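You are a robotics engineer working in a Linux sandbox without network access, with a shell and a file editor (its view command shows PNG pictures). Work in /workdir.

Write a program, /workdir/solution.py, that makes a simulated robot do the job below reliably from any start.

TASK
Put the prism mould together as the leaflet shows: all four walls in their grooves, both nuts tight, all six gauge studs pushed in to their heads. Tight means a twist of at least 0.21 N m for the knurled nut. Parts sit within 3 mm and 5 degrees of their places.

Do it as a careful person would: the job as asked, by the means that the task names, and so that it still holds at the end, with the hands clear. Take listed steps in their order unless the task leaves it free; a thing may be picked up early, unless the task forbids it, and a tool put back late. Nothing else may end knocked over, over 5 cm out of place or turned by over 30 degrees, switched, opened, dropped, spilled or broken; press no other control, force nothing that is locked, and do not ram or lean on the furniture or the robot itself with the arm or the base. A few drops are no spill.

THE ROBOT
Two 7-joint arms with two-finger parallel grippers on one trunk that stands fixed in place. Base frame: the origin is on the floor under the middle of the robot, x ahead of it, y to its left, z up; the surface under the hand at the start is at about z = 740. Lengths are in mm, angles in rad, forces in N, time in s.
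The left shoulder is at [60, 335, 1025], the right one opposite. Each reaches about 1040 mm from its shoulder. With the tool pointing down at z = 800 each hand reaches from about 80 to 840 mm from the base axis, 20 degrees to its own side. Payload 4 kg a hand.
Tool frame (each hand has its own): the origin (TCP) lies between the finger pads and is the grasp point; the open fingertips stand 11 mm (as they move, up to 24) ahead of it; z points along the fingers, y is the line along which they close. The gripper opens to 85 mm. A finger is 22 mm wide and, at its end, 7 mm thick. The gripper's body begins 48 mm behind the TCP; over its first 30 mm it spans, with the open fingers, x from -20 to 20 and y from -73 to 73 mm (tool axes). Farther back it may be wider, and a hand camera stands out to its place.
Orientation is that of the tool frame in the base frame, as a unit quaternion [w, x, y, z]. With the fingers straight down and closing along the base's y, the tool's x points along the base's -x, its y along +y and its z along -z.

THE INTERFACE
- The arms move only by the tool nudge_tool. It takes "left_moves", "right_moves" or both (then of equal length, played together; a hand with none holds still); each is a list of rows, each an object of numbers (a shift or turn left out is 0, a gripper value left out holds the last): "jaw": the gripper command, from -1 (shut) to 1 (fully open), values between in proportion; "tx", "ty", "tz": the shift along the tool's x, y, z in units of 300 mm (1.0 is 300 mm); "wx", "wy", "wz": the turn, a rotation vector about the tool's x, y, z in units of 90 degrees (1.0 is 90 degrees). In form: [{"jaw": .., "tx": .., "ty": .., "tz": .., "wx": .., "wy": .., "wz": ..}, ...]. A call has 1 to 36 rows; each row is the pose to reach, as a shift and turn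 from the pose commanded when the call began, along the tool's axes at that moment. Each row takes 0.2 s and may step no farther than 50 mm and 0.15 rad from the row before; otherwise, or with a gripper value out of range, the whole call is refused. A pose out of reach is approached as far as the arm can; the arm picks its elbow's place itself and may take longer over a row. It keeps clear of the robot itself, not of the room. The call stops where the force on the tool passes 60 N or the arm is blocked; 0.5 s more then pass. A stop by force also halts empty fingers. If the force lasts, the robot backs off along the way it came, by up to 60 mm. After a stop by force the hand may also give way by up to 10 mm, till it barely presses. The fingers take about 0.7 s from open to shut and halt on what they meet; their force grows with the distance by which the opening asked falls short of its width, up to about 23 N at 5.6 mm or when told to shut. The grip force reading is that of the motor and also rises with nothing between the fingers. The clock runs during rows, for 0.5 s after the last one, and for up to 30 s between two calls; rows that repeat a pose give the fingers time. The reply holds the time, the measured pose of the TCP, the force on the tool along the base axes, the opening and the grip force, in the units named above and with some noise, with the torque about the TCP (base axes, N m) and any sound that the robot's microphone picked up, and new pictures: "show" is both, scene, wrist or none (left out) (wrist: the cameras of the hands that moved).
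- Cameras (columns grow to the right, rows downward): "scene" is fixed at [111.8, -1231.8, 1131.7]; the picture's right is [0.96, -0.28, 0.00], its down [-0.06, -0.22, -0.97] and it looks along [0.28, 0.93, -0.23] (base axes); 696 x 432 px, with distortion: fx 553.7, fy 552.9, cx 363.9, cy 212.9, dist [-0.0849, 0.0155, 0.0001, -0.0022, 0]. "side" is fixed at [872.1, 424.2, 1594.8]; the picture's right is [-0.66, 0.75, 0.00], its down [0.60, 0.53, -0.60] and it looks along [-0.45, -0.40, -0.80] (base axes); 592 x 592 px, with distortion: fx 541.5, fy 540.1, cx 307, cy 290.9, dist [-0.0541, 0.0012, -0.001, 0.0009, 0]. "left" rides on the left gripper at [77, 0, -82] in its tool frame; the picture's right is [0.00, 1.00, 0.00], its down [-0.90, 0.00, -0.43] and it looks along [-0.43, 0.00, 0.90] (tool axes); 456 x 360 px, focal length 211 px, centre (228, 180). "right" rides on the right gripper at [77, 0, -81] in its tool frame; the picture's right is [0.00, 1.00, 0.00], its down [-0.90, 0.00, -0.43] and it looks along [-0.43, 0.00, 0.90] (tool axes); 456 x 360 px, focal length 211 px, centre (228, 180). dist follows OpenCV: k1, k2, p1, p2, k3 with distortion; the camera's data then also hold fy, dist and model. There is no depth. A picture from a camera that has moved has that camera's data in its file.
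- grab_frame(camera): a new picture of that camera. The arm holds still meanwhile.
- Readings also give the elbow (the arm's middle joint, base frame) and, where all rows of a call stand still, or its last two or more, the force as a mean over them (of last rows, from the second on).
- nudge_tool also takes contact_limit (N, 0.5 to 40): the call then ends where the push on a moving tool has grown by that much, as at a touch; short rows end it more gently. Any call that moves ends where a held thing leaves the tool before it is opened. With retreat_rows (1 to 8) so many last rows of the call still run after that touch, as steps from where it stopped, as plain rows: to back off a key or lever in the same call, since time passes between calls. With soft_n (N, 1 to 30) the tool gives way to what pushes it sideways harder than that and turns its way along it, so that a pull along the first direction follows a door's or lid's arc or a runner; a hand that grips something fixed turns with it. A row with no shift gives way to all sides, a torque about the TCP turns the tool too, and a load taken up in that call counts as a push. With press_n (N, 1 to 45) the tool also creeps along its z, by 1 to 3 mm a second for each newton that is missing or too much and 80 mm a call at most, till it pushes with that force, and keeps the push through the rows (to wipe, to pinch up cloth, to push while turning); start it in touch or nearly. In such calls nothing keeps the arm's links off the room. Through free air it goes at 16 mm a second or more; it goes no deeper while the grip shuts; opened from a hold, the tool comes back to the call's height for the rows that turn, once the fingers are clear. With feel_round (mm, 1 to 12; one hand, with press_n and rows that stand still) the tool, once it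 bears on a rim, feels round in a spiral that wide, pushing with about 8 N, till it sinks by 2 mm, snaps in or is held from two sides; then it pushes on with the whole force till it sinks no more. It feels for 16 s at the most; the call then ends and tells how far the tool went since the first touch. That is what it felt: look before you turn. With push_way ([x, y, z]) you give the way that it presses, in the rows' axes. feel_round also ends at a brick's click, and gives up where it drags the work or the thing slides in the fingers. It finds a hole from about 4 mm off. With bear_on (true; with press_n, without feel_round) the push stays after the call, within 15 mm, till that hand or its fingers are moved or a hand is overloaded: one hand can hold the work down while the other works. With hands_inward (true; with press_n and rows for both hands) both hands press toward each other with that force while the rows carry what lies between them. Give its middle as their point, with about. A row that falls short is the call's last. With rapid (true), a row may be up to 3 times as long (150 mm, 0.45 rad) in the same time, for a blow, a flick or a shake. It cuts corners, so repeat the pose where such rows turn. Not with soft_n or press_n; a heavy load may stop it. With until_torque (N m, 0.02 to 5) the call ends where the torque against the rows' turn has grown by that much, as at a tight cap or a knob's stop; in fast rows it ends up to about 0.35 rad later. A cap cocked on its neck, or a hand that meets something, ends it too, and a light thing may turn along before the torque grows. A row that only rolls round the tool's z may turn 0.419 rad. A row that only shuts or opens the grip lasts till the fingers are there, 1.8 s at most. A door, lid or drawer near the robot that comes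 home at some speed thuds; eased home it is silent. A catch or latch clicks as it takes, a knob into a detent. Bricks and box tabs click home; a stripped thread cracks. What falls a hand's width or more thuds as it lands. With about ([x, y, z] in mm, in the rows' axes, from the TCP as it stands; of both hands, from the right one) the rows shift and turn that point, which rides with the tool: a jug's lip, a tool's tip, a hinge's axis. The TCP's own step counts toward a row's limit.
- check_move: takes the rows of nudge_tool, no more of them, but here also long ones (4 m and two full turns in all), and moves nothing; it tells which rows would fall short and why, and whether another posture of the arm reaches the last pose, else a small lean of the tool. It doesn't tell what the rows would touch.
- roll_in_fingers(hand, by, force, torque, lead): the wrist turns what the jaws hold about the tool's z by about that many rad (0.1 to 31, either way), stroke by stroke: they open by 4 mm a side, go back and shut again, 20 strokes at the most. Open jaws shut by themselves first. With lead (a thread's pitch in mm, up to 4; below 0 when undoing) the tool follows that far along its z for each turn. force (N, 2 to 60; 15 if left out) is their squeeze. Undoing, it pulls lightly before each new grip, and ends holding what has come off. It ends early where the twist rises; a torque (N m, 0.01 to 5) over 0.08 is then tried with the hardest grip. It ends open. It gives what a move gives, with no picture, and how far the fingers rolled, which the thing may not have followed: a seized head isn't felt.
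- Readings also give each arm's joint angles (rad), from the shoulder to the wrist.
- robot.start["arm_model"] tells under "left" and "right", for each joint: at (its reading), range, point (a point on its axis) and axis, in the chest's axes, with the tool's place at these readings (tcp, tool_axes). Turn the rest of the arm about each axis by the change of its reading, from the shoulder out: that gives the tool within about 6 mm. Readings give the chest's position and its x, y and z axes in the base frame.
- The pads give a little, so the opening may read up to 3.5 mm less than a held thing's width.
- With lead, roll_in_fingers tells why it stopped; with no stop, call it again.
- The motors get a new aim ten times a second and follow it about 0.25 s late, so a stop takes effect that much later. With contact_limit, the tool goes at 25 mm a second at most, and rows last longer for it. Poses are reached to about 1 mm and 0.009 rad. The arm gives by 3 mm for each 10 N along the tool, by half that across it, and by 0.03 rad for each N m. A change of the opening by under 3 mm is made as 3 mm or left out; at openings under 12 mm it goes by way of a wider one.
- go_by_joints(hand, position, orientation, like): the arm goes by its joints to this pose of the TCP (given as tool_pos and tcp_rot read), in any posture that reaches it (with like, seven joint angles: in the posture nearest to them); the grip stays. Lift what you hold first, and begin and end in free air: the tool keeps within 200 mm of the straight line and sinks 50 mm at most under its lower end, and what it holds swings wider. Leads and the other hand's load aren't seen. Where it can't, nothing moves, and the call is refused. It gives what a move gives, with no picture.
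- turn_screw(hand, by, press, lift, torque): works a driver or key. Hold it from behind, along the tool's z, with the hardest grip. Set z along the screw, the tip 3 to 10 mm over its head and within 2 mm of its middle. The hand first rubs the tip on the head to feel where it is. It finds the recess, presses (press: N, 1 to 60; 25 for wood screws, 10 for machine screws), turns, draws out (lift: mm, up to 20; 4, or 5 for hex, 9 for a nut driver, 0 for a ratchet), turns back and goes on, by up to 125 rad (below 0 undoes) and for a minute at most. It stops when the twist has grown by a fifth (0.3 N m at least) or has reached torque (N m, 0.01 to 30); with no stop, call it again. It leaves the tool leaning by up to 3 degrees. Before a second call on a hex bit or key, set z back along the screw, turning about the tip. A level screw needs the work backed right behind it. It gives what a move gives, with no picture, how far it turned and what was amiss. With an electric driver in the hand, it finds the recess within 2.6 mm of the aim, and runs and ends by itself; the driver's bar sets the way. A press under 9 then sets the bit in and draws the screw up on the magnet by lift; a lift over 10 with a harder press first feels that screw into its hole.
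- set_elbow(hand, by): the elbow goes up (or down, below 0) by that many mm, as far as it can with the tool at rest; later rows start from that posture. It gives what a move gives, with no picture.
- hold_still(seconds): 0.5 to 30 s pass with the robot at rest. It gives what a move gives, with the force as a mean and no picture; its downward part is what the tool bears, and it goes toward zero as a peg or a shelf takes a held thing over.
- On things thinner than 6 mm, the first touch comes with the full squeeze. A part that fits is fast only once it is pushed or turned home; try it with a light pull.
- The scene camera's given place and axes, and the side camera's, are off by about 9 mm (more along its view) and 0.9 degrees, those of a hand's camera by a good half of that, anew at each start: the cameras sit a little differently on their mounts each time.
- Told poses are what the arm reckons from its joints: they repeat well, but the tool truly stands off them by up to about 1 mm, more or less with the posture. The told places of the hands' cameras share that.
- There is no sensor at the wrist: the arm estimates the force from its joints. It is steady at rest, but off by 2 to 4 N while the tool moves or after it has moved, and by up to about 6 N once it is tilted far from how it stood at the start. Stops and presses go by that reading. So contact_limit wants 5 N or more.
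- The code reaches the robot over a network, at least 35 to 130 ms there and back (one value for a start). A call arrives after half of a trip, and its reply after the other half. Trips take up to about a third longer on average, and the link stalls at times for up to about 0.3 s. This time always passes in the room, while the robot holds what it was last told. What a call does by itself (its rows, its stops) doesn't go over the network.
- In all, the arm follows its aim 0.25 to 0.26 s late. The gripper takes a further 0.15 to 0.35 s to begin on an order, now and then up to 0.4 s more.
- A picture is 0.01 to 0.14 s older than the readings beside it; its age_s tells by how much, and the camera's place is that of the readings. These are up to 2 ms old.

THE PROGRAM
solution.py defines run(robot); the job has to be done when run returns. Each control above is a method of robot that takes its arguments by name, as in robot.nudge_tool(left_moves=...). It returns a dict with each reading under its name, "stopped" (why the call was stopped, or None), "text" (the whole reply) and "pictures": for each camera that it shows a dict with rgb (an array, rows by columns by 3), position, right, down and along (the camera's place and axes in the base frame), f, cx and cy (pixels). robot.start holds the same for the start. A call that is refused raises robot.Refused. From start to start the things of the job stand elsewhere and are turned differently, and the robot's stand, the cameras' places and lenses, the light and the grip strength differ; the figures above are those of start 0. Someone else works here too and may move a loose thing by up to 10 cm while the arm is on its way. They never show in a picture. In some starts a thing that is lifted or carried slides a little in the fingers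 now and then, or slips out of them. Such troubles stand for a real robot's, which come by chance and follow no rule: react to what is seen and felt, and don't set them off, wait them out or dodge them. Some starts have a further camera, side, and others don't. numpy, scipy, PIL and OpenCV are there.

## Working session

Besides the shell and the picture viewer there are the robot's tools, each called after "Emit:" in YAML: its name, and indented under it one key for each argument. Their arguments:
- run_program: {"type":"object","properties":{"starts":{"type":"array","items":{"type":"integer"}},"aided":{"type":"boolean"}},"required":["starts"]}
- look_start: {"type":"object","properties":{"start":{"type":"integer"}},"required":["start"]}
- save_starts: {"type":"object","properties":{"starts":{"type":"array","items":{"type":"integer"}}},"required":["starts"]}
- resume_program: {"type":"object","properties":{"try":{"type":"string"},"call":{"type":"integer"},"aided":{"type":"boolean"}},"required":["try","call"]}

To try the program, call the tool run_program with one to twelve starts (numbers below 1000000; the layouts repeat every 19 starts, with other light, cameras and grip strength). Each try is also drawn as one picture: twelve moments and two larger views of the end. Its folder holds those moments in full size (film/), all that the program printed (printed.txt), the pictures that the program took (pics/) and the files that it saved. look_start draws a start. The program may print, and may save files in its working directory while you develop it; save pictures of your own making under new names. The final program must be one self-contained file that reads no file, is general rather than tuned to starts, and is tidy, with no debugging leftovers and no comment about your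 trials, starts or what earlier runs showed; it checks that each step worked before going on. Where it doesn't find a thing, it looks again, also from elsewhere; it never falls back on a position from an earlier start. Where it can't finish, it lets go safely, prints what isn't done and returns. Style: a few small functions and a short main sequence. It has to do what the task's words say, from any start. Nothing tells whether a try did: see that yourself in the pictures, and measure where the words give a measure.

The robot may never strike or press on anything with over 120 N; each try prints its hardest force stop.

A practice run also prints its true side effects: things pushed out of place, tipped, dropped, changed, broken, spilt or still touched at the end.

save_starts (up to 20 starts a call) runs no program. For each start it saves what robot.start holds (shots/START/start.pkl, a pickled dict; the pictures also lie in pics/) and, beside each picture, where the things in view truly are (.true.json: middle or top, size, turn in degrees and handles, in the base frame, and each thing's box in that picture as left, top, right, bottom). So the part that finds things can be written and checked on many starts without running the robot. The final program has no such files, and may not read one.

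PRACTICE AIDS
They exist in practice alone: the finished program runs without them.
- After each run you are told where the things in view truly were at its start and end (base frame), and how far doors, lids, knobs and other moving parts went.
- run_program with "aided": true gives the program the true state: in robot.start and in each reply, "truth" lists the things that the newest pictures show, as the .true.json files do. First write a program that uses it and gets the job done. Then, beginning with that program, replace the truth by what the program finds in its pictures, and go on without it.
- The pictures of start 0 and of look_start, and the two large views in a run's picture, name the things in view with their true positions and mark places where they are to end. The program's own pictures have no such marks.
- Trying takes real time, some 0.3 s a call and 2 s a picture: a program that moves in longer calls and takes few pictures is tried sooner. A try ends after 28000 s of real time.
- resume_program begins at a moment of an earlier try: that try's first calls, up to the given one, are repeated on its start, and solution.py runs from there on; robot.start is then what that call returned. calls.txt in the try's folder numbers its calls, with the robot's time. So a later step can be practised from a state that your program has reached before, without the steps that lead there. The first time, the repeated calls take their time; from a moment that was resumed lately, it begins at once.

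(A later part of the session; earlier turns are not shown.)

```bash
cd /workdir && cat build.sh && wc -l src/*.py dev/*.py && ls runs
```

```text
#!/bin/bash
cd /workdir; cat src/[a-z]_*.py > solution.py
for f in "$@"; do printf '\n\n' >> solution.py; cat dev/$f.py >> solution.py; done
python3 -m py_compile solution.py
    77 src/a_frames.py
   169 src/b_shapes.py
   291 src/c_vision.py
   153 src/d_hand.py
   155 src/e_bench.py
   161 src/f_handle.py
   121 src/g_assemble.py
  1127 dev/_lib.py
    21 dev/c1.py
    13 dev/c2.py
    24 dev/c3.py
    28 dev/c4.py
    16 dev/d1.py
    13 dev/d2.py
    15 dev/d3.py
    18 dev/g1.py
    21 dev/g2.py
    24 dev/g3.py
   117 dev/geo.py
    23 dev/l1.py
    10 dev/l2.py
    36 dev/lib0.py
    35 dev/log.py
    49 dev/off.py
    21 dev/p1.py
    17 dev/pl.py
    33 dev/rd.py
     9 dev/sheet.py
    11 dev/show.py
     9 dev/t_all.py
    16 dev/t_arm.py
    35 dev/t_first.py
    35 dev/t_survey.py
     8 dev/truth.py
  2911 total
002_start0
003_start1
004_start0
004_start12
004_start14
004_start16
004_start2
004_start3
004_start4
004_start5
004_start7
004_start8
005_start0
005_start13
005_start4
006_start4
007_start4
```

```bash
cd /workdir && cat src/a_frames.py src/b_shapes.py src/c_vision.py
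```

```text
"""Assembles the prism mould in the leaflet's order: end plates, nuts, walls, gauge studs.

Every part is found in the hand cameras' pictures by fitting its edges. Poses are 4x4
matrices in mm. Long parts lie along their own x axis and are gripped across their y axis.
"""
import itertools
from functools import cached_property, lru_cache

import cv2
import numpy as np
from numpy.linalg import inv, norm
from scipy.ndimage import gaussian_filter1d
from scipy.spatial.transform import Rotation

TABLE = 740.0
DEG = np.pi / 180


class Trouble(Exception):
    """A step did not work out."""


# ---------------------------------------------------------------- frames

def frame(rotation=np.eye(3), position=(0, 0, 0)):
    pose = np.eye(4)
    pose[:3, :3], pose[:3, 3] = rotation, position
    return pose


def shift(x=0.0, y=0.0, z=0.0):
    return frame(position=(x, y, z))


def turn(axis, degrees):
    c, s = np.cos(degrees * DEG), np.sin(degrees * DEG)
    i, j = {"x": (1, 2), "y": (2, 0), "z": (0, 1)}[axis]
    pose = np.eye(4)
    pose[i, i], pose[i, j], pose[j, i], pose[j, j] = c, -s, s, c
    return pose


def twist(v):
    """The pose given by a shift (mm) and a rotation vector (rad)."""
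    return frame(Rotation.from_rotvec(v[3:]).as_matrix(), v[:3])


def twist_of(pose):
    return np.r_[pose[:3, 3], Rotation.from_matrix(pose[:3, :3]).as_rotvec()]


def apart(a, b):
    """Distance (mm) and angle (degrees) between two poses."""
    v = twist_of(inv(a) @ b)
    return norm(v[:3]), norm(v[3:]) / DEG


def apply(pose, points):
    return np.asarray(points, float) @ pose[:3, :3].T + pose[:3, 3]


def unit(v):
    return v / (norm(v, axis=-1, keepdims=True) + 1e-12)


def dot(a, b):
    return (a * b).sum(-1)


def spread(mm, degrees):
    """Standard deviations of a pose along and about its own axes."""
    return np.r_[np.array(mm, float), np.array(degrees, float) * DEG] + 1e-6


DOWN = turn("y", 180)


# ---------------------------------------------------------------- shapes

def circle(radius, corners=24):
    angles = np.arange(corners) * 2 * np.pi / corners
    return radius * np.c_[np.cos(angles), np.sin(angles)]


def rectangle(x, y):
    return np.array([(-x, -y), (x, -y), (x, y), (-x, y)], float)


def edge(a, b, face1, face2, inner, spacing):
    """Samples of an edge: point, direction, the two faces' normals, weight off the outline."""
    count = max(1, int(norm(b - a) / spacing))
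    return [np.r_[a + (b - a) * (k + 0.5) / count, unit(b - a), face1, face2, inner]
            for k in range(count)]


def prism(outline, low, high, axis=2, inner=1.0, ends=(0, 1), spacing=3.0):
    """Edge samples of a counter-clockwise outline drawn out along an axis."""
    def lift(uv, w):
        return np.roll(np.r_[uv, w], axis + 1)

    along = unit(np.roll(outline, -1, 0) - outline)
    out = np.c_[along[:, 1], -along[:, 0]]
    samples = []
    for i, a in enumerate(outline):
        b = outline[(i + 1) % len(outline)]
        for end in ends:
            w = (low, high)[end]
            samples += edge(lift(a, w), lift(b, w), lift(out[i], 0), lift((0, 0), 2 * end - 1),
                            inner, spacing)
        if out[i - 1] @ along[i] < 0:
            sharp = out[i - 1] @ out[i] < 0.9
            samples += edge(lift(a, low), lift(a, high), lift(out[i - 1], 0), lift(out[i], 0),
                            inner * sharp, spacing)
    return samples


def hole(centre, normal, radius):
    normal = np.array(normal, float)
    u, v = np.roll(abs(normal), 1), np.roll(abs(normal), 2)
    return [np.r_[centre + radius * (c * u + s * v), c * v - s * u, normal, normal, 1.0]
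            for c, s in circle(1, 10)]


class Shape:
    """A kind of thing: edge samples for seeing it, boxes for its bulk, and its colour."""

    def __init__(self, name, colour, samples, boxes, bevel=0.0):
        self.name, self.colour, self.bevel = name, colour, bevel
        self.samples = np.array(samples)
        self.boxes = np.array(boxes, float)
        low, high = self.boxes[0]
        grid = np.array(list(itertools.product(np.linspace(0.08, 0.92, 7), (0.3, 0.7), (0.3, 0.7))))
        self.inside = low + grid * (high - low)
        self.top = np.c_[self.inside[::2, :2], np.full(len(grid) // 2, high[2])]


GROOVES = (-75, -25, 25, 75)
GAUGE_HOLES = (-50, 0, 50)
BASE_THICKNESS = 14.0


def base_shape():
    samples = prism(rectangle(110, 105), -BASE_THICKNESS, 0, inner=0, spacing=4)
    boxes = [((-110, -105, -BASE_THICKNESS), (110, 105, 0))]
    for x, y in itertools.product((-92, 92), (-88, 88)):
        height = 55 if x * y < 0 else 20
        boxes.append(((x - 3, y - 3, 0), (x + 3, y + 3, height)))
    return Shape("base", "dark", samples, boxes, bevel=1.8)


def plate_shape():
    notches = [(x + dx, y) for x in GROOVES[::-1]
               for dx, y in ((5.4, 8), (5.4, 3.7), (-5.4, 3.7), (-5.4, 8))]
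    outline = np.array([(-102, -8), (102, -8), (102, 8)] + notches + [(-102, 8)])
    samples = prism(outline, -20, 20)
    for sign in (-1, 1):
        for x in (-92, 92):
            samples += hole((x, 0, 20 * sign), (0, 0, sign), 3.3)
        for x in GAUGE_HOLES:
            samples += hole((x, 8 * sign, 0), (0, sign, 0), 3.2)
    cuts = [-102] + [x + dx for x in GROOVES for dx in (-5.4, 5.4)] + [102]
    lands = [((a, 0, -20), (b, 8, 20)) for a, b in zip(cuts[::2], cuts[1::2])]
    return Shape("end plate", "blue", samples, [((-102, -8, -20), (102, 3.7, 20))] + lands, bevel=0.4)


def leaflet_shape():
    up = np.array([0, 0, 1.0])
    rules = [((x, -141, 0), (x, 115, 0)) for x in (-101, 0, 101)] + [((-202, y, 0), (202, y, 0)) for y in (-13, 115)]
    printed = [sample for a, b in np.array(rules, float) for sample in edge(a, b, up, up, 1.0, 10)]
    return Shape("leaflet", "paper", prism(rectangle(210, 148.5), -2, 0, ends=(1,), spacing=10) + printed,
                 [((-210, -148.5, -2), (210, 148.5, 0))])


BASE = base_shape()
PLATE = plate_shape()
WALL = Shape("wall", "steel", prism(rectangle(84, 5), -20, 20), [((-84, -5, -20), (84, 5, 20))], bevel=0.4)
STUD = Shape("gauge stud", "brass",
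             prism(circle(8.08, 6), -10, 10, axis=0, spacing=2)
             + prism(circle(3, 16), 10, 33, axis=0, ends=(), spacing=2),
             [((-10, -6, -6), (10, 6, 6)), ((10, -2, -2), (35, 2, 2))])
NUT = Shape("nut", "brass", prism(circle(13.8, 32), -5, 5) + hole((0, 0, 5), (0, 0, 1), 3.2),
            [((-9.7, -9.7, -5), (9.7, 9.7, 5)), ((-13, -4.5, -5), (13, 4.5, 5)),
             ((-4.5, -13, -5), (4.5, 13, 5)), ((-6, -6, -9.7), (6, 6, -5))])
LEAFLET = leaflet_shape()


class Thing:
    def __init__(self, shape, pose):
        self.shape, self.pose = shape, pose
        self.placed = False

    @property
    def at(self):
        return self.pose[:3, 3]

    def distance(self, points):
        """How far each point is from the thing's bulk; below zero inside it."""
        local = apply(inv(self.pose), points)[:, None]
        out = np.maximum(self.shape.boxes[:, 0] - local, local - self.shape.boxes[:, 1])
        return (norm(np.maximum(out, 0), axis=2) + np.minimum(out.max(2), 0)).min(1)

    def hides(self, points, eye, margin):
        """Which points the thing, grown by the margin, covers as seen from the eye."""
        local = apply(inv(self.pose), points)[:, None]
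        ray = apply(inv(self.pose), eye) - local + 1e-9
        a = (self.shape.boxes[:, 0] - margin - local) / ray
        b = (self.shape.boxes[:, 1] + margin - local) / ray
        enter, leave = np.minimum(a, b).max(2), np.maximum(a, b).min(2)
        return ((enter < leave) & (leave > 0) & (enter < 1)).any(1)


def fingertip(opening):
    """How far the fingertips stand ahead of the TCP."""
    return np.sqrt(57.15 ** 2 - (opening / 2 - 5) ** 2) - 32.5


def hand_pieces(opening):
    """The hand as tapered blocks, each between two levels of (x range, y range, z); fingers first."""
    tip, h = fingertip(opening), opening / 2
    finger = [(11, h, h + 7, tip), (11, h, h + 8, tip - 6), (11, h, h + 14, tip - 8), (11, h, h + 14, tip - 37)]
    inner_link = [(19.5, h, h + 12, tip - 40), (19.5, 5, 22, -70)]
    outer_link = [(9, h, h + 14, tip - 35), (10, h + 5, h + 33, tip - 50), (9, 15, 73, -62), (9, 15, 68, -90)]
    pieces = [[((-x, x), (side * a, side * b), z) for x, a, b, z in pair]
              for side in (-1, 1) for link in (finger, inner_link, outer_link) for pair in zip(link, link[1:])]
    pieces.append([((-20, 20), (-20, 20), -48), ((-20, 20), (-42, 42), -85)])
    for xs, y, near, far in (((-57, 40), 38, -85, -125), ((60, 100), 16, -82, -120),
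                             ((-40, 80), 50, -130, -180), ((-48, 48), 48, -180, -340)):
        pieces.append([(xs, (-y, y), near), (xs, (-y, y), far)])
    return [np.array([[[(x, y, z) for y in ys] for x in xs] for xs, ys, z in piece]) for piece in pieces]


def block_points(corners, spacing):
    """Points spread through a block given by its 2 x 2 x 2 corners."""
    for axis in range(3):
        a, b = np.take(corners, 0, axis), np.take(corners, 1, axis)
        steps = np.linspace(0, 1, 2 + int(norm(b - a, axis=-1).max() / spacing))
        corners = np.stack([a + (b - a) * s for s in steps], axis)
    return corners.reshape(-1, 3)


@lru_cache
def hand_points(opening):
    return np.vstack([block_points(piece, 7 if piece[..., 2].min() > -45 else 28)
                      for piece in hand_pieces(opening)])


# ---------------------------------------------------------------- seeing

CAMERA_MOUNT = shift(76.8, 0, -81.5) @ turn("y", -25.47) @ turn("z", 90)
ORIENTATIONS = 12


class View:
    """One picture of a hand's camera."""

    def __init__(self, hand, picture):
        self.hand, self.focal = hand, picture["f"]
        self.centre = np.array([picture["cx"], picture["cy"]]) - 0.5
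        axes = Rotation.from_matrix(np.c_[picture["right"], picture["down"], picture["along"]])
        self.tool = frame(axes.as_matrix(), picture["position"]) @ inv(CAMERA_MOUNT)
        self.rgb = np.asarray(picture["rgb"], np.float32)
        self.free = self.beside_hand(hand.opening)

    @property
    def camera(self):
        return self.tool @ self.hand.mount

    def pixels(self, seen):
        """Pixels of points given in the camera's frame."""
        return seen[..., :2] / np.maximum(seen[..., 2:], 5) * self.focal + self.centre

    def project(self, points):
        return self.pixels(apply(inv(self.camera), points))

    def ground(self, pixels, height):
        """Where the pixels' rays meet a level plane; far away if they do not."""
        flat = (np.asarray(pixels, float) - self.centre) / self.focal
        rays = np.c_[flat, np.ones(len(flat))] @ self.camera[:3, :3].T
        return self.camera[:3, 3] + rays * (height - self.camera[2, 3]) / np.minimum(rays[:, 2:], -0.02)

    def index(self, pixels):
        """Row and column of pixels; those outside the picture fall on its border, which is not free."""
        whole = np.clip(np.rint(pixels), 0, np.array(self.rgb.shape[1::-1]) - 1).astype(int)
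        return whole[..., 1], whole[..., 0]

    def beside_hand(self, opening):
        covered = np.zeros(self.rgb.shape[:2], np.uint8)
        for piece in hand_pieces(opening + 1)[:-4]:
            corners = self.pixels(apply(inv(self.hand.mount), piece.reshape(-1, 3)))
            cv2.fillConvexPoly(covered, cv2.convexHull(np.rint(corners).astype(np.int32)), 1)
        covered[[0, -1]] = covered[:, [0, -1]] = 1
        return cv2.dilate(covered, np.ones((7, 7) if self.hand.calibrated else (17, 17))) == 0

    def cover(self, thing):
        """Leave out the part of the picture that a thing takes up."""
        covered = np.zeros(self.free.shape, np.uint8)
        for box in thing.shape.boxes:
            corners = self.project(apply(thing.pose, list(itertools.product(*(box + [[-2], [2]]).T))))
            cv2.fillConvexPoly(covered, cv2.convexHull(np.rint(corners).astype(np.int32)), 1)
        self.free = self.free & (cv2.dilate(covered, np.ones((5, 5))) == 0)

    @cached_property
    def table_colours(self):
        grid = np.mgrid[380:740:10, -600:600:10, TABLE:TABLE + 1].reshape(3, -1).T
        where = self.index(self.project(grid))
        colours = self.rgb[where][self.free[where]]
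        return 1 + (colours if len(colours) > 100 else self.rgb[self.free])

    @cached_property
    def balanced(self):
        """The picture scaled so that the table top is 1 in each colour."""
        first = self.hand.first_view.table_colours
        tint = np.median(first / first.mean(1, keepdims=True), 0)
        return (self.rgb + 1) / np.float32(tint * np.percentile(self.table_colours.mean(1), 75))

    @cached_property
    def channels(self):
        """Lightness and stretched colour differences, which tell steel from a shadow."""
        return self.balanced @ np.float32([(100, 500, -100), (100, 0, 200), (100, -500, -100)])

    @cached_property
    def colours(self):
        rgb = cv2.GaussianBlur(self.balanced, (0, 0), 0.8)
        warmth, light = np.log(rgb[..., 0] / rgb[..., 2]), rgb.mean(2)
        return {"blue": warmth < -0.2, "brass": warmth > 0.35, "steel": (warmth > 0.03) & (warmth < 0.27),
                "dark": (abs(warmth - 0.05) < 0.2) & (light < 0.68), "paper": (warmth > 0.03) & (light > 0.6),
                "table": (abs(warmth) < 0.05) & (light > 0.65)}

    @cached_property
    def edges(self):
        """For each direction of an edge's normal, how clearly such an edge runs near each pixel."""
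        smooth = cv2.GaussianBlur(self.channels, (0, 0), 0.9)
        dy, dx = np.gradient(smooth, axis=(0, 1))
        xx, xy, yy = dot(dx, dx), dot(dx, dy), dot(dy, dy)
        angles = np.arange(ORIENTATIONS) * np.pi / ORIENTATIONS
        slopes = [np.sqrt(abs(c * c * xx + 2 * c * s * xy + s * s * yy))
                  for c, s in zip(np.cos(angles).tolist(), np.sin(angles).tolist())]
        maps = []
        for k, slope in enumerate(slopes):
            ridge = slope - np.maximum(1.3 * slopes[k - ORIENTATIONS // 2], cv2.GaussianBlur(slope, (0, 0), 2.5))
            maps.append(cv2.dilate(np.clip(ridge / 4 * 255, 0, 255).astype(np.uint8), np.ones((2, 2))))
        return np.array(maps)

    @cached_property
    def segments(self):
        images = self.channels[..., 0] * 0.7, cv2.GaussianBlur(self.channels[..., 1], (0, 0), 0.8) + 128
        found = [cv2.createLineSegmentDetector(quant=1.2).detect(np.uint8(image.clip(0, 255)))[0] for image in images]
        lines = np.vstack([np.zeros((0, 2, 2))] + [part.reshape(-1, 2, 2) for part in found if part is not None])
        return lines[self.free[self.index(lines.mean(1))] & (norm(lines[:, 0] - lines[:, 1], axis=1) > 14)]

    def find_edges(self, pixels, normals, reach):
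        """How far along each normal the picture's edge lies, and how strong it is."""
        steps = np.arange(-reach - 2, reach + 2.1, 0.25)
        lines = pixels[:, None] + steps[:, None] * normals[:, None]
        along = normals[:, None, ::-1] * (-1, 1)
        profile = sum(cv2.remap(self.channels, (lines + k * along).astype(np.float32), None, cv2.INTER_CUBIC,
                                borderMode=cv2.BORDER_REPLICATE) for k in (-1, 0, 1))
        slope = norm(gaussian_filter1d(profile, 2.4, axis=1, order=1), axis=2) * 4 / 3
        before, peak, after = slope[:, :-2], slope[:, 1:-1], slope[:, 2:]
        merit = np.sqrt(peak) * (peak > before) * (peak >= after) * np.exp(-(steps[1:-1] / reach) ** 2)
        best = np.arange(len(pixels)), merit.argmax(1)
        before, peak, after = before[best], peak[best], after[best]
        offset = steps[1:-1][best[1]] + 0.125 * (before - after) / np.minimum(before - 2 * peak + after, -1e-6)
        return offset, peak * (merit[best] > 0)


def visible_edges(thing, view, others):
    """The thing's edge samples that the view shows: points, outward normals in the picture,
    weights, and whether they lie on the outline."""
    samples, eye = thing.shape.samples, view.camera[:3, 3]
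    point, along, face1, face2 = (samples[:, k:k + 3] for k in (0, 3, 6, 9))
    ray = unit(apply(inv(thing.pose), eye) - point)
    outline = (dot(ray, face1) > 0) != (dot(ray, face2) > 0)
    weight = np.where(outline, 1, 0.7 * samples[:, 12] * (dot(ray, face1) > 0))
    out = unit(np.cross(along, ray))
    out *= np.where(dot(out, face1 + face2) < 0, -1, 1)[:, None]
    point = point - out * (thing.shape.bevel * outline * np.maximum(dot(out, face1 + face2) - 1, 0))[:, None]
    points = apply(thing.pose, point)
    pixels = view.project(points)
    tangent = unit(view.project(apply(thing.pose, point + 0.1 * along)) - pixels)
    normals = tangent[:, ::-1] * (-1, 1)
    normals *= np.sign(dot(normals, view.project(apply(thing.pose, point + 0.1 * out)) - pixels))[:, None]
    keep = (weight > 0) & view.free[view.index(pixels)] & (abs(dot(along, ray)) < 0.97)
    keep[keep] = ~thing.hides(points[keep], eye, -0.25 - thing.shape.bevel)
    for other in others:
        if other is not thing:
            keep[keep] = ~other.hides(points[keep], eye, 0.0)
    points, pixels, normals, weight, outline = (a[keep] for a in (points, pixels, normals, weight, outline))
    gaps = pixels[:, None] - pixels
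    across, sideways = abs(dot(gaps, normals[:, None])), norm(gaps, axis=2)
    crowded = ((across > 0.5) & (across < 3) & (sideways < 3 * across) & (abs(normals @ normals.T) > 0.95)).any(1)
    return points, normals, weight * np.where(crowded, 0.3 * outline, 1), outline


def measure_edges(things, view, others, reach):
    """Edge samples of the things, with the lines in the picture on which they ought to lie."""
    points, normals, weight, outline = map(np.concatenate, zip(
        *(visible_edges(thing, view, [*things, *others]) for thing in things)))
    if len(points) == 0:
        return points, normals, weight, outline, weight, weight
    pixels = view.project(points)
    offset, strength = view.find_edges(pixels, normals, reach)
    return points, normals, weight, outline, dot(pixels, normals) + offset, np.clip((strength - 3) / 9, 0, 1)


def fit(things, views, sigma, about=None, others=(), reaches=(4, 2, 1.3), mount_sigma=None):
    """Move the things, as one body, till their edges fall on those in the pictures.

    sigma says how far they may be off along and about the axes of the frame `about`. With
    mount_sigma the camera's mount is fitted too. Returns the share of the edges that were found.
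    """
    hand = views[0].hand
    about = upright(things[0].pose) if about is None else about
    local, mount = [inv(about) @ thing.pose for thing in things], hand.mount
    prior = np.r_[sigma, np.full(6, 1e-6) if mount_sigma is None else mount_sigma, 0.25]
    state, body = np.zeros(13), about
    for reach in reaches:
        measured = [measure_edges(things, view, others, reach) for view in views]
        points = [apply(inv(body), m[0]) for m in measured]
        _, _, weight, outline, line, clarity = map(np.concatenate, zip(*measured))
        for _ in range(4):
            rows, found = [], []
            for view, point, m in zip(views, points, measured):
                to_camera = inv(view.camera) @ body
                seen = apply(to_camera, point)
                slope = np.c_[m[1], -dot(m[1], seen[:, :2]) / seen[:, 2]] * view.focal / seen[:, 2:]
                turned = slope @ to_camera[:3, :3]
                rows.append(np.c_[turned, np.cross(point, turned), -slope, -np.cross(seen, slope)])
                found.append(dot(view.pixels(seen), m[1]))
            error = np.concatenate(found) + state[12] * outline - line
            jacobian = np.c_[np.vstack(rows), outline] * prior
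            trust = weight * clarity / (1 + (error / (0.35 * reach)) ** 2) ** 2 / 0.7 ** 2
            state -= prior * np.linalg.solve((jacobian.T * trust) @ jacobian + np.eye(13),
                                             (jacobian.T * trust) @ error + state / prior)
            body = about @ twist(state[:6])
            if mount_sigma is not None:
                hand.mount = mount @ twist(state[6:12])
        for thing, pose in zip(things, local):
            thing.pose = body @ pose
    return (weight * np.minimum(2 * clarity, 1) * (abs(error) < 0.9)).sum() / (weight.sum() + 8)


def upright(pose):
    """The level frame at a pose, with its x axis turned as that of the pose."""
    return shift(*pose[:3, 3]) @ turn("z", np.arctan2(pose[1, 0], pose[0, 0]) / DEG)


def likeness(shape, poses, views, count=130):
    """For each pose, how well the pictures show the shape's edges and colour there (0 to 1)."""
    samples = shape.samples[np.random.default_rng(0).permutation(len(shape.samples))[:count]].astype(np.float32)
    point, along, face1, face2 = (samples[:, k:k + 3] for k in (0, 3, 6, 9))
    sums = np.zeros((4, len(poses)))
    for view, first in itertools.product(views, range(0, len(poses), 1000)):
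        relative = (inv(view.camera) @ poses[first:first + 1000]).astype(np.float32)
        rotation, origin = relative[:, :3, :3].transpose(0, 2, 1), relative[:, None, :3, 3]
        eye = -(rotation @ relative[:, :3, 3:])[..., 0]
        front1, front2 = eye @ face1.T > dot(point, face1), eye @ face2.T > dot(point, face2)
        seen, tangent = point @ rotation + origin, along @ rotation
        tangent = tangent[..., :2] * seen[..., 2:] - seen[..., :2] * tangent[..., 2:]
        direction = np.rint(np.arctan2(tangent[..., 0], -tangent[..., 1]) / np.pi * ORIENTATIONS).astype(int)
        where = view.index(view.pixels(seen))
        weight = np.where(front1 != front2, 1, 0.5 * samples[:, 12] * front1) * view.free[where]
        inside = view.index(view.pixels(shape.top @ rotation + origin))
        nearness = (300 / np.maximum(origin[:, 0, 2], 200)) ** 2
        sums[:, first:first + 1000] += nearness * np.array([
            dot(weight, view.edges[(direction % ORIENTATIONS, *where)]) / 255, weight.sum(1),
            (view.colours[shape.colour][inside] & view.free[inside]).sum(1), view.free[inside].sum(1)])
    return sums[0] / (sums[1] + 0.03 * count) * np.minimum(1, 1.5 * sums[2] / (sums[3] + 0.5))


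def level_poses(positions, yaws):
    poses = np.tile(np.eye(4), (len(yaws), 1, 1))
    poses[:, :2, 3] = positions[:, :2]
    poses[:, 0, 0] = poses[:, 1, 1] = np.cos(yaws)
    poses[:, 1, 0], poses[:, 0, 1] = np.sin(yaws), -np.sin(yaws)
    return poses


def on_table(points):
    return (points[..., 0] > 230) & (points[..., 0] < 1000) & (abs(points[..., 1]) < 750)


def guesses_from_lines(shape, rest, view):
    """Poses of a long thing in which one of its long edges lies on a line of the picture."""
    low, high = shape.boxes[:, 0].min(0), shape.boxes[0, 1]
    if shape is PLATE:
        high = -low
    positions, yaws = [], []
    for _, y, z in apply(rest, [(0, y, z) for y in (low[1], high[1]) for z in (low[2], high[2])]):
        for a, b in view.ground(view.segments.reshape(-1, 2), z).reshape(-1, 2, 3):
            length = norm(b - a)
            if 0.5 * high[0] < length < 2.2 * high[0] and on_table(a) and on_table(b):
                play = max(high[0] - length / 2, 0) + 3
                for d in (unit(b - a), unit(a - b)):
                    for slide in np.linspace(-play, play, 2 + int(play / 2.5)):
                        positions.append((a + b) / 2 + slide * d - y * np.array([-d[1], d[0], 0]))
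                        yaws.append(np.arctan2(d[1], d[0]))
    return level_poses(np.reshape(positions, (-1, 3)), yaws) @ rest


def guesses_from_blobs(shape, rest, view):
    """Poses of a small thing at each patch of its colour."""
    _, _, stats, centres = cv2.connectedComponentsWithStats(np.uint8(view.colours[shape.colour] & view.free))
    places = view.ground(centres, rest[2, 3])
    area = stats[:, cv2.CC_STAT_AREA] * (norm(places - view.camera[:3, 3], axis=1) / view.focal) ** 2
    places = places[(area > 120) & (area < 2500) & on_table(places)]
    yaws = np.arange(0, 360, 360 if shape is NUT and rest[2, 2] ** 2 > 0.5 else 10) * DEG
    return level_poses(np.repeat(places, len(yaws), 0), np.tile(yaws, len(places))) @ rest


def find(shape, rests, views, count, others=(), least=0.4):
    """Up to `count` things of this shape, lying in one of the given ways, the clearest first."""
    guess = guesses_from_blobs if shape.colour == "brass" else guesses_from_lines
    poses = []
    for view in views:
        guesses = np.concatenate([guess(shape, rest, view) for rest in rests])
        poses.append(guesses[np.argsort(-likeness(shape, guesses, [view], 60))[:400]])
    poses = np.concatenate(poses)
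    scores, rivals = likeness(shape, poses, views), []
    while len(rivals) < 3 * count + 3 and len(poses) and scores.max() > 0.4 * least:
        thing = Thing(shape, poses[scores.argmax()])
        offsets = inv(thing.pose) @ poses
        alike = (norm(offsets[:, :3, 3] / (3, 1, 1), axis=1) < 5) & (offsets[:, 0, 0] > 0.9)
        if shape is WALL or shape is BASE:
            alike = norm(offsets[:, :3, 3] / (3, 1, 1), axis=1) < 5
        poses, scores = poses[~alike], scores[~alike]
        share = fit([thing], views, spread((5, 4, 0.2), (0, 0, 6)), others=others, reaches=(3, 2, 1.3))
        rivals.append((np.sqrt(share * likeness(shape, thing.pose[None], views, 600)[0]), thing))
    found = []
    for score, thing in sorted(rivals, key=lambda rival: -rival[0]):
        body = apply(thing.pose, shape.inside)
        thing.score = score
        if score > least and all(other.distance(body).min() > 0 for other in [*found, *others]):
            found.append(thing)
    return found[:count]
```

```bash
cd /workdir && cat src/d_hand.py src/e_bench.py
```

```text
# ---------------------------------------------------------------- arms

UPPER_ARM, FOREARM, WRIST_TO_TCP, LONGEST_SPAN = 420.8, 314.3, 309.5, 728.0
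FULL_OPENING = 85.0


def split_turn(pose):
    """A tool's orientation as a yaw (degrees) and a lean from straight down (rotation vector)."""
    axis = np.cross((0, 0, -1), pose[:3, 2])
    lean = unit(axis) * np.arccos(np.clip(-pose[2, 2], -1, 1))
    upright = Rotation.from_rotvec(-lean).as_matrix() @ pose[:3, :3]
    return np.arctan2(-upright[1, 0], -upright[0, 0]) / DEG, lean


def tool_pose(position, yaw, lean=(0, 0, 0)):
    return twist(np.r_[position, lean]) @ turn("z", yaw) @ DOWN


def between(a, b, mm=40.0, radians=0.13, windings=0, ease=False):
    """Poses from a to b in a straight line, in steps no longer than those given."""
    (yaw_a, lean_a), (yaw_b, lean_b) = split_turn(a), split_turn(b)
    swing = (yaw_b - yaw_a + 180) % 360 - 180 + 360 * windings
    count = max(norm(b[:3, 3] - a[:3, 3]) / mm, (abs(swing) * DEG + norm(lean_b - lean_a)) / radians)
    steps = np.ones(max(1, int(np.ceil(count))))
    if ease and len(steps) > 1:
        steps = np.r_[0.4, steps, 0.4]
    return [tool_pose(a[:3, 3] + s * (b[:3, 3] - a[:3, 3]), yaw_a + s * swing, lean_a + s * (lean_b - lean_a))
            for s in np.cumsum(steps) / steps.sum()]


class Hand:
    """One arm with its gripper and camera."""

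    def __init__(self, robot, side):
        self.robot, self.side = robot, side
        self.sign = 1 if side == "left" else -1
        self.shoulder = np.add(robot.start["chest position"], robot.start["arm_model"][side]["point"][1])
        self.reply = robot.start
        self.mount, self.calibrated = CAMERA_MOUNT, False
        self.offsets = []
        self.held = self.grip = None
        self.first_view = self.view()
        self.aim = self.pose

    def read(self, name):
        return np.array(self.reply[f"{self.side}_{name}"])

    def told_pose(self):
        w, x, y, z = self.read("tcp_rot")
        return frame(Rotation.from_quat([x, y, z, w]).as_matrix(), self.read("tool_pos"))

    @property
    def pose(self):
        """The tool's pose, made to agree with the told places of its camera."""
        told, offset = self.told_pose(), np.mean(self.offsets[-12:], 0)
        return frame(twist(offset)[:3, :3] @ told[:3, :3], told[:3, 3] + offset[:3])

    @property
    def opening(self):
        return float(self.read("grip_width"))

    @property
    def force(self):
        return self.read("ft_force")

    def view(self):
        view, told = View(self, self.reply["pictures"][self.side]), self.told_pose()
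        self.offsets.append(twist_of(frame(view.tool[:3, :3] @ told[:3, :3].T, view.tool[:3, 3] - told[:3, 3])))
        return view

    def nudge(self, steps, opening=None, **options):
        """Play poses given relative to the tool; tells whether they ran without a stop."""
        rows = []
        for step in steps:
            v = twist_of(step) / np.repeat([300, np.pi / 2], 3)
            rows.append(dict(zip(("tx", "ty", "tz", "wx", "wy", "wz"), v.tolist())))
            if opening is not None:
                rows[-1]["jaw"] = float(np.clip(2 * opening / FULL_OPENING - 1, -1, 1))
        self.reply = self.robot.nudge_tool(**{f"{self.side}_moves": rows}, **options)
        self.track(self.aim @ steps[-1])
        return not self.reply["stopped"]

    def track(self, aim):
        """Keep a smoothed estimate of the commanded pose, which the arm follows in coarse steps."""
        distance, angle = apart(aim, self.pose)
        if distance > 3 or angle > 1.2 or self.reply["stopped"]:
            self.aim = self.pose
        else:
            self.aim = aim @ twist(twist_of(inv(aim) @ self.pose) * np.repeat([0.4, 0.2], 3))

    def look(self):
        self.reply = self.robot.nudge_tool(**{f"{self.side}_moves": [{"tx": 0.0}]}, show="wrist")
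        return self.view()

    def set_opening(self, opening):
        self.nudge([np.eye(4)] * 2, opening)

    def follow(self, path, opening=None, **options):
        """Go through poses given in the base frame; tells whether the last one was reached."""
        for chunk in np.array_split(path, -(-len(path) // 36)):
            if not self.nudge(inv(self.aim) @ chunk, opening, **options):
                return False
            distance, angle = apart(self.pose, chunk[-1])
            if distance > 6 or angle > 3:
                return False
        return True

    def move(self, target, mm=40.0, radians=0.13, **options):
        return self.follow(between(self.aim, target, mm, radians, ease=True), **options)

    def within_reach(self, pose):
        """The pose, leaned away from the shoulder as far as it takes to reach it."""
        outward = np.cross((0, 0, -1), unit(np.r_[(pose[:3, 3] - self.shoulder)[:2], 0]))
        for lean in range(45):
            leaned = frame(twist(np.r_[0, 0, 0, outward * lean * DEG])[:3, :3] @ pose[:3, :3], pose[:3, 3])
            if self.posture(leaned)[0] < LONGEST_SPAN:
                break
        return leaned

    def posture(self, pose):
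        """With the elbow up: the shoulder's distance to the wrist, the wrist's bend and its spin."""
        axis = pose[:3, 2]
        span = pose[:3, 3] - WRIST_TO_TCP * axis - self.shoulder
        length = norm(span)
        along = span / length
        up = unit(np.array([0, 0, 1.0]) - along * along[2])
        cosine = np.clip((length ** 2 + FOREARM ** 2 - UPPER_ARM ** 2) / (2 * length * FOREARM), -1, 1)
        forearm = along * cosine - up * np.sqrt(1 - cosine ** 2)
        spin = np.arctan2(forearm @ pose[:3, 1], forearm @ pose[:3, 0])
        return length, np.arccos(forearm @ axis), -spin

    def strain(self, pose):
        """How awkward a pose is for the arm: 0 is easy, infinite is out of reach."""
        length, bend, spin = self.posture(pose)
        if not 270 < length < LONGEST_SPAN or not 0.25 < bend < 1.95 or abs(spin) > 2.88:
            return np.inf
        return max(0, length - 690) / 12 + max(0, abs(spin) - 2.5) * 4 + max(0, bend - 1.8) * 10

    def sweep(self, corners):
        """A path through the poses that turns the way round which the last joint allows."""
        spin = self.sign * self.read("joint angles")[6]
        path, here = [], self.aim
        for corner in corners:
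            options = []
            for windings in (0, -1, 1):
                leg = between(here, corner, windings=windings, ease=True)
                spins = np.unwrap([spin] + [self.posture(pose)[2] for pose in [here] + leg])
                options.append((abs(spins[-1]), spins[-1], leg))
            _, spin, leg = min(options, key=lambda option: option[0])
            path, here = path + leg, corner
        return path


# ---------------------------------------------------------------- knowing the table

RESTS = {BASE: [shift(z=TABLE + BASE_THICKNESS)], LEAFLET: [shift(z=TABLE + 132.7) @ turn("x", 59.3)],
         PLATE: [shift(z=TABLE + 20)], WALL: [shift(z=TABLE + 20), shift(z=TABLE + 26)],
         NUT: [shift(z=TABLE + 9.7)], STUD: [shift(z=TABLE + 7)]}
COUNTS = {LEAFLET: 1, PLATE: 2, WALL: 4, NUT: 2, STUD: 6}
MOUNT_PLAY = spread((5, 5, 5), (0.6, 0.6, 0.6))
OVER_ALL = TABLE + 95


class Bench:
    """The two hands and what is known of the things on the table."""

    def __init__(self, robot):
        self.robot = robot
        self.hands = [Hand(robot, "right"), Hand(robot, "left")]
        self.things, self.overviews = [], []

    @property
    def base(self):
        return self.things[0]

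    @property
    def mould(self):
        return [thing for thing in self.things if thing.placed]

    def loose(self, shape):
        return [thing for thing in self.things if thing.shape is shape and not thing.placed]

    def other(self, hand):
        return self.hands[hand is self.hands[0]]

    def bare(self, points):
        """Whether the pictures show empty table at all of these points."""
        votes = np.zeros(len(points))
        for view in self.overviews:
            where = view.index(view.project(points))
            votes += view.free[where] * np.where(view.colours["table"][where], 1, -0.5)
        return (votes > 0).all()

    def clearance(self, points, but=None):
        """The least distance from the points to the table top or to a thing."""
        least = points[:, 2].min() - TABLE
        for thing in self.things:
            near = norm(points - thing.at, axis=1) < norm(thing.shape.boxes, axis=2).max() + 30
            if thing is not but and near.any():
                least = min(least, thing.distance(points[near]).min())
        return least


def carried_points(hand):
    """Points of the hand and of what it holds, in the tool's frame."""
    points = hand_points(hand.opening if hand.held else FULL_OPENING)
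    if hand.held:
        points = np.vstack([points, apply(inv(hand.grip), hand.held.shape.samples[:, :3])])
    return points


def travel(bench, hand, target, opening=None):
    """Bring the tool to a pose over the top of everything, going round the leaflet if need be."""
    points = carried_points(hand)

    def raised(pose, floor):
        return hand.within_reach(shift(z=max(0, floor - apply(pose, points)[:, 2].min())) @ pose)

    def drawn_back(pose):
        return shift(x=min(0, 520 - pose[0, 3])) @ pose

    for floor, detour in ((OVER_ALL, False), (OVER_ALL, True), (OVER_ALL + 100, True)):
        start, end = raised(hand.aim, floor), raised(target, floor)
        corners = [start, drawn_back(start), drawn_back(end), end] if detour else [start, end]
        path = hand.sweep(corners)
        if min(bench.clearance(apply(pose, points), hand.held) for pose in path if pose[2, 3] >= min(start[2, 3], end[2, 3]) - 1) > 10:
            break
    else:
        raise Trouble("no free way for the hand")
    if not hand.follow(path + between(end, target, 25, ease=True), opening):
        raise Trouble("the arm did not get there: %s" % hand.reply["stopped"])


def take_over(bench, hand):
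    """Get the other hand out of the way."""
    other = bench.other(hand)
    parking = tool_pose((380, other.sign * 520, 1060), other.sign * 80)
    if apart(other.pose, parking)[0] > 20:
        travel(bench, other, parking, FULL_OPENING)


def view_of(bench, hand, point, distance, yaw):
    """A picture of a point from about the given distance and side."""
    outward = np.cross((0, 0, -1), unit(np.r_[(point - hand.shoulder)[:2], 0]))
    options = []
    for swing, lean in itertools.product((0, 20, -20, 40, -40, 70, -70), (0, 10, 20, 30, 40)):
        pose = tool_pose((0, 0, 0), yaw + swing, outward * lean * DEG)
        pose[:3, 3] = point - apply(pose @ CAMERA_MOUNT, unit(np.array([0, -0.33, 1])) * distance)
        if bench.clearance(apply(pose, carried_points(hand))) > 25:
            options.append((hand.strain(pose) + abs(swing) / 20 + lean / 10, len(options), pose))
    if not options or min(options)[0] == np.inf:
        return []
    travel(bench, hand, min(options)[2], None if hand.held else FULL_OPENING)
    return [hand.look()]


def overview(bench, hand, swing=0):
    """Pictures of the hand's half of the table."""
    take_over(bench, hand)
    stations = ((460, 430, 90), (720, 420, 40), (720, 130, 0), (430, 170, 90))
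    return [view for x, y, yaw in stations
            for view in view_of(bench, hand, np.array([x, hand.sign * y, TABLE]), 385, hand.sign * (yaw + swing))]


def find_base(views):
    """The base, seen by a camera that is not yet calibrated."""
    hand, trials = views[0].hand, []
    guesses = [thing for view in views for thing in find(BASE, RESTS[BASE], [view], 1, least=0.3)]
    for guess, quarter in itertools.product(sorted(guesses, key=lambda t: -t.score)[:4], (0, 90)):
        pose = guess.pose @ turn("z", quarter)
        share = fit([Thing(BASE, pose)], views, spread((10, 10, 0.3), (0, 0, 3)),
                    reaches=(10, 7, 5, 3, 2, 1.3), mount_sigma=MOUNT_PLAY)
        trials.append((share, len(trials), pose))
        hand.mount = CAMERA_MOUNT
    if not trials:
        raise Trouble("the base is not in sight")
    return Thing(BASE, max(trials)[2])


def calibrate(bench, hand):
    """Find how the camera sits on the hand by looking at the base from all sides."""
    views = [hand.first_view] + overview(bench, hand)
    base = find_base(views)
    for yaw in (20, 110, 200, 280):
        views += view_of(bench, hand, base.at, 290, hand.sign * yaw)
    share = fit([base], views, spread((10, 10, 0.3), (0, 0, 3)),
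                reaches=(20, 14, 10, 7, 5, 3, 2, 1.3, 1.3), mount_sigma=MOUNT_PLAY)
    print("calibrate", hand.side, share, base.at)
    if share < 0.8:
        raise Trouble("the pictures of the base do not agree")
    hand.calibrated = base.placed = True
    bench.things[:1] = [base]
    return views


def take_stock(bench, views, shapes):
    for shape in shapes:
        bench.things = [thing for thing in bench.things if thing not in bench.loose(shape)]
        missing = COUNTS[shape] - sum(thing.shape is shape for thing in bench.things)
        bench.things += find(shape, RESTS[shape], views, missing, bench.things, 0.55)


def survey(bench):
    views = [view for hand in bench.hands for view in calibrate(bench, hand)]
    bench.overviews = views
    take_stock(bench, views, COUNTS)
```

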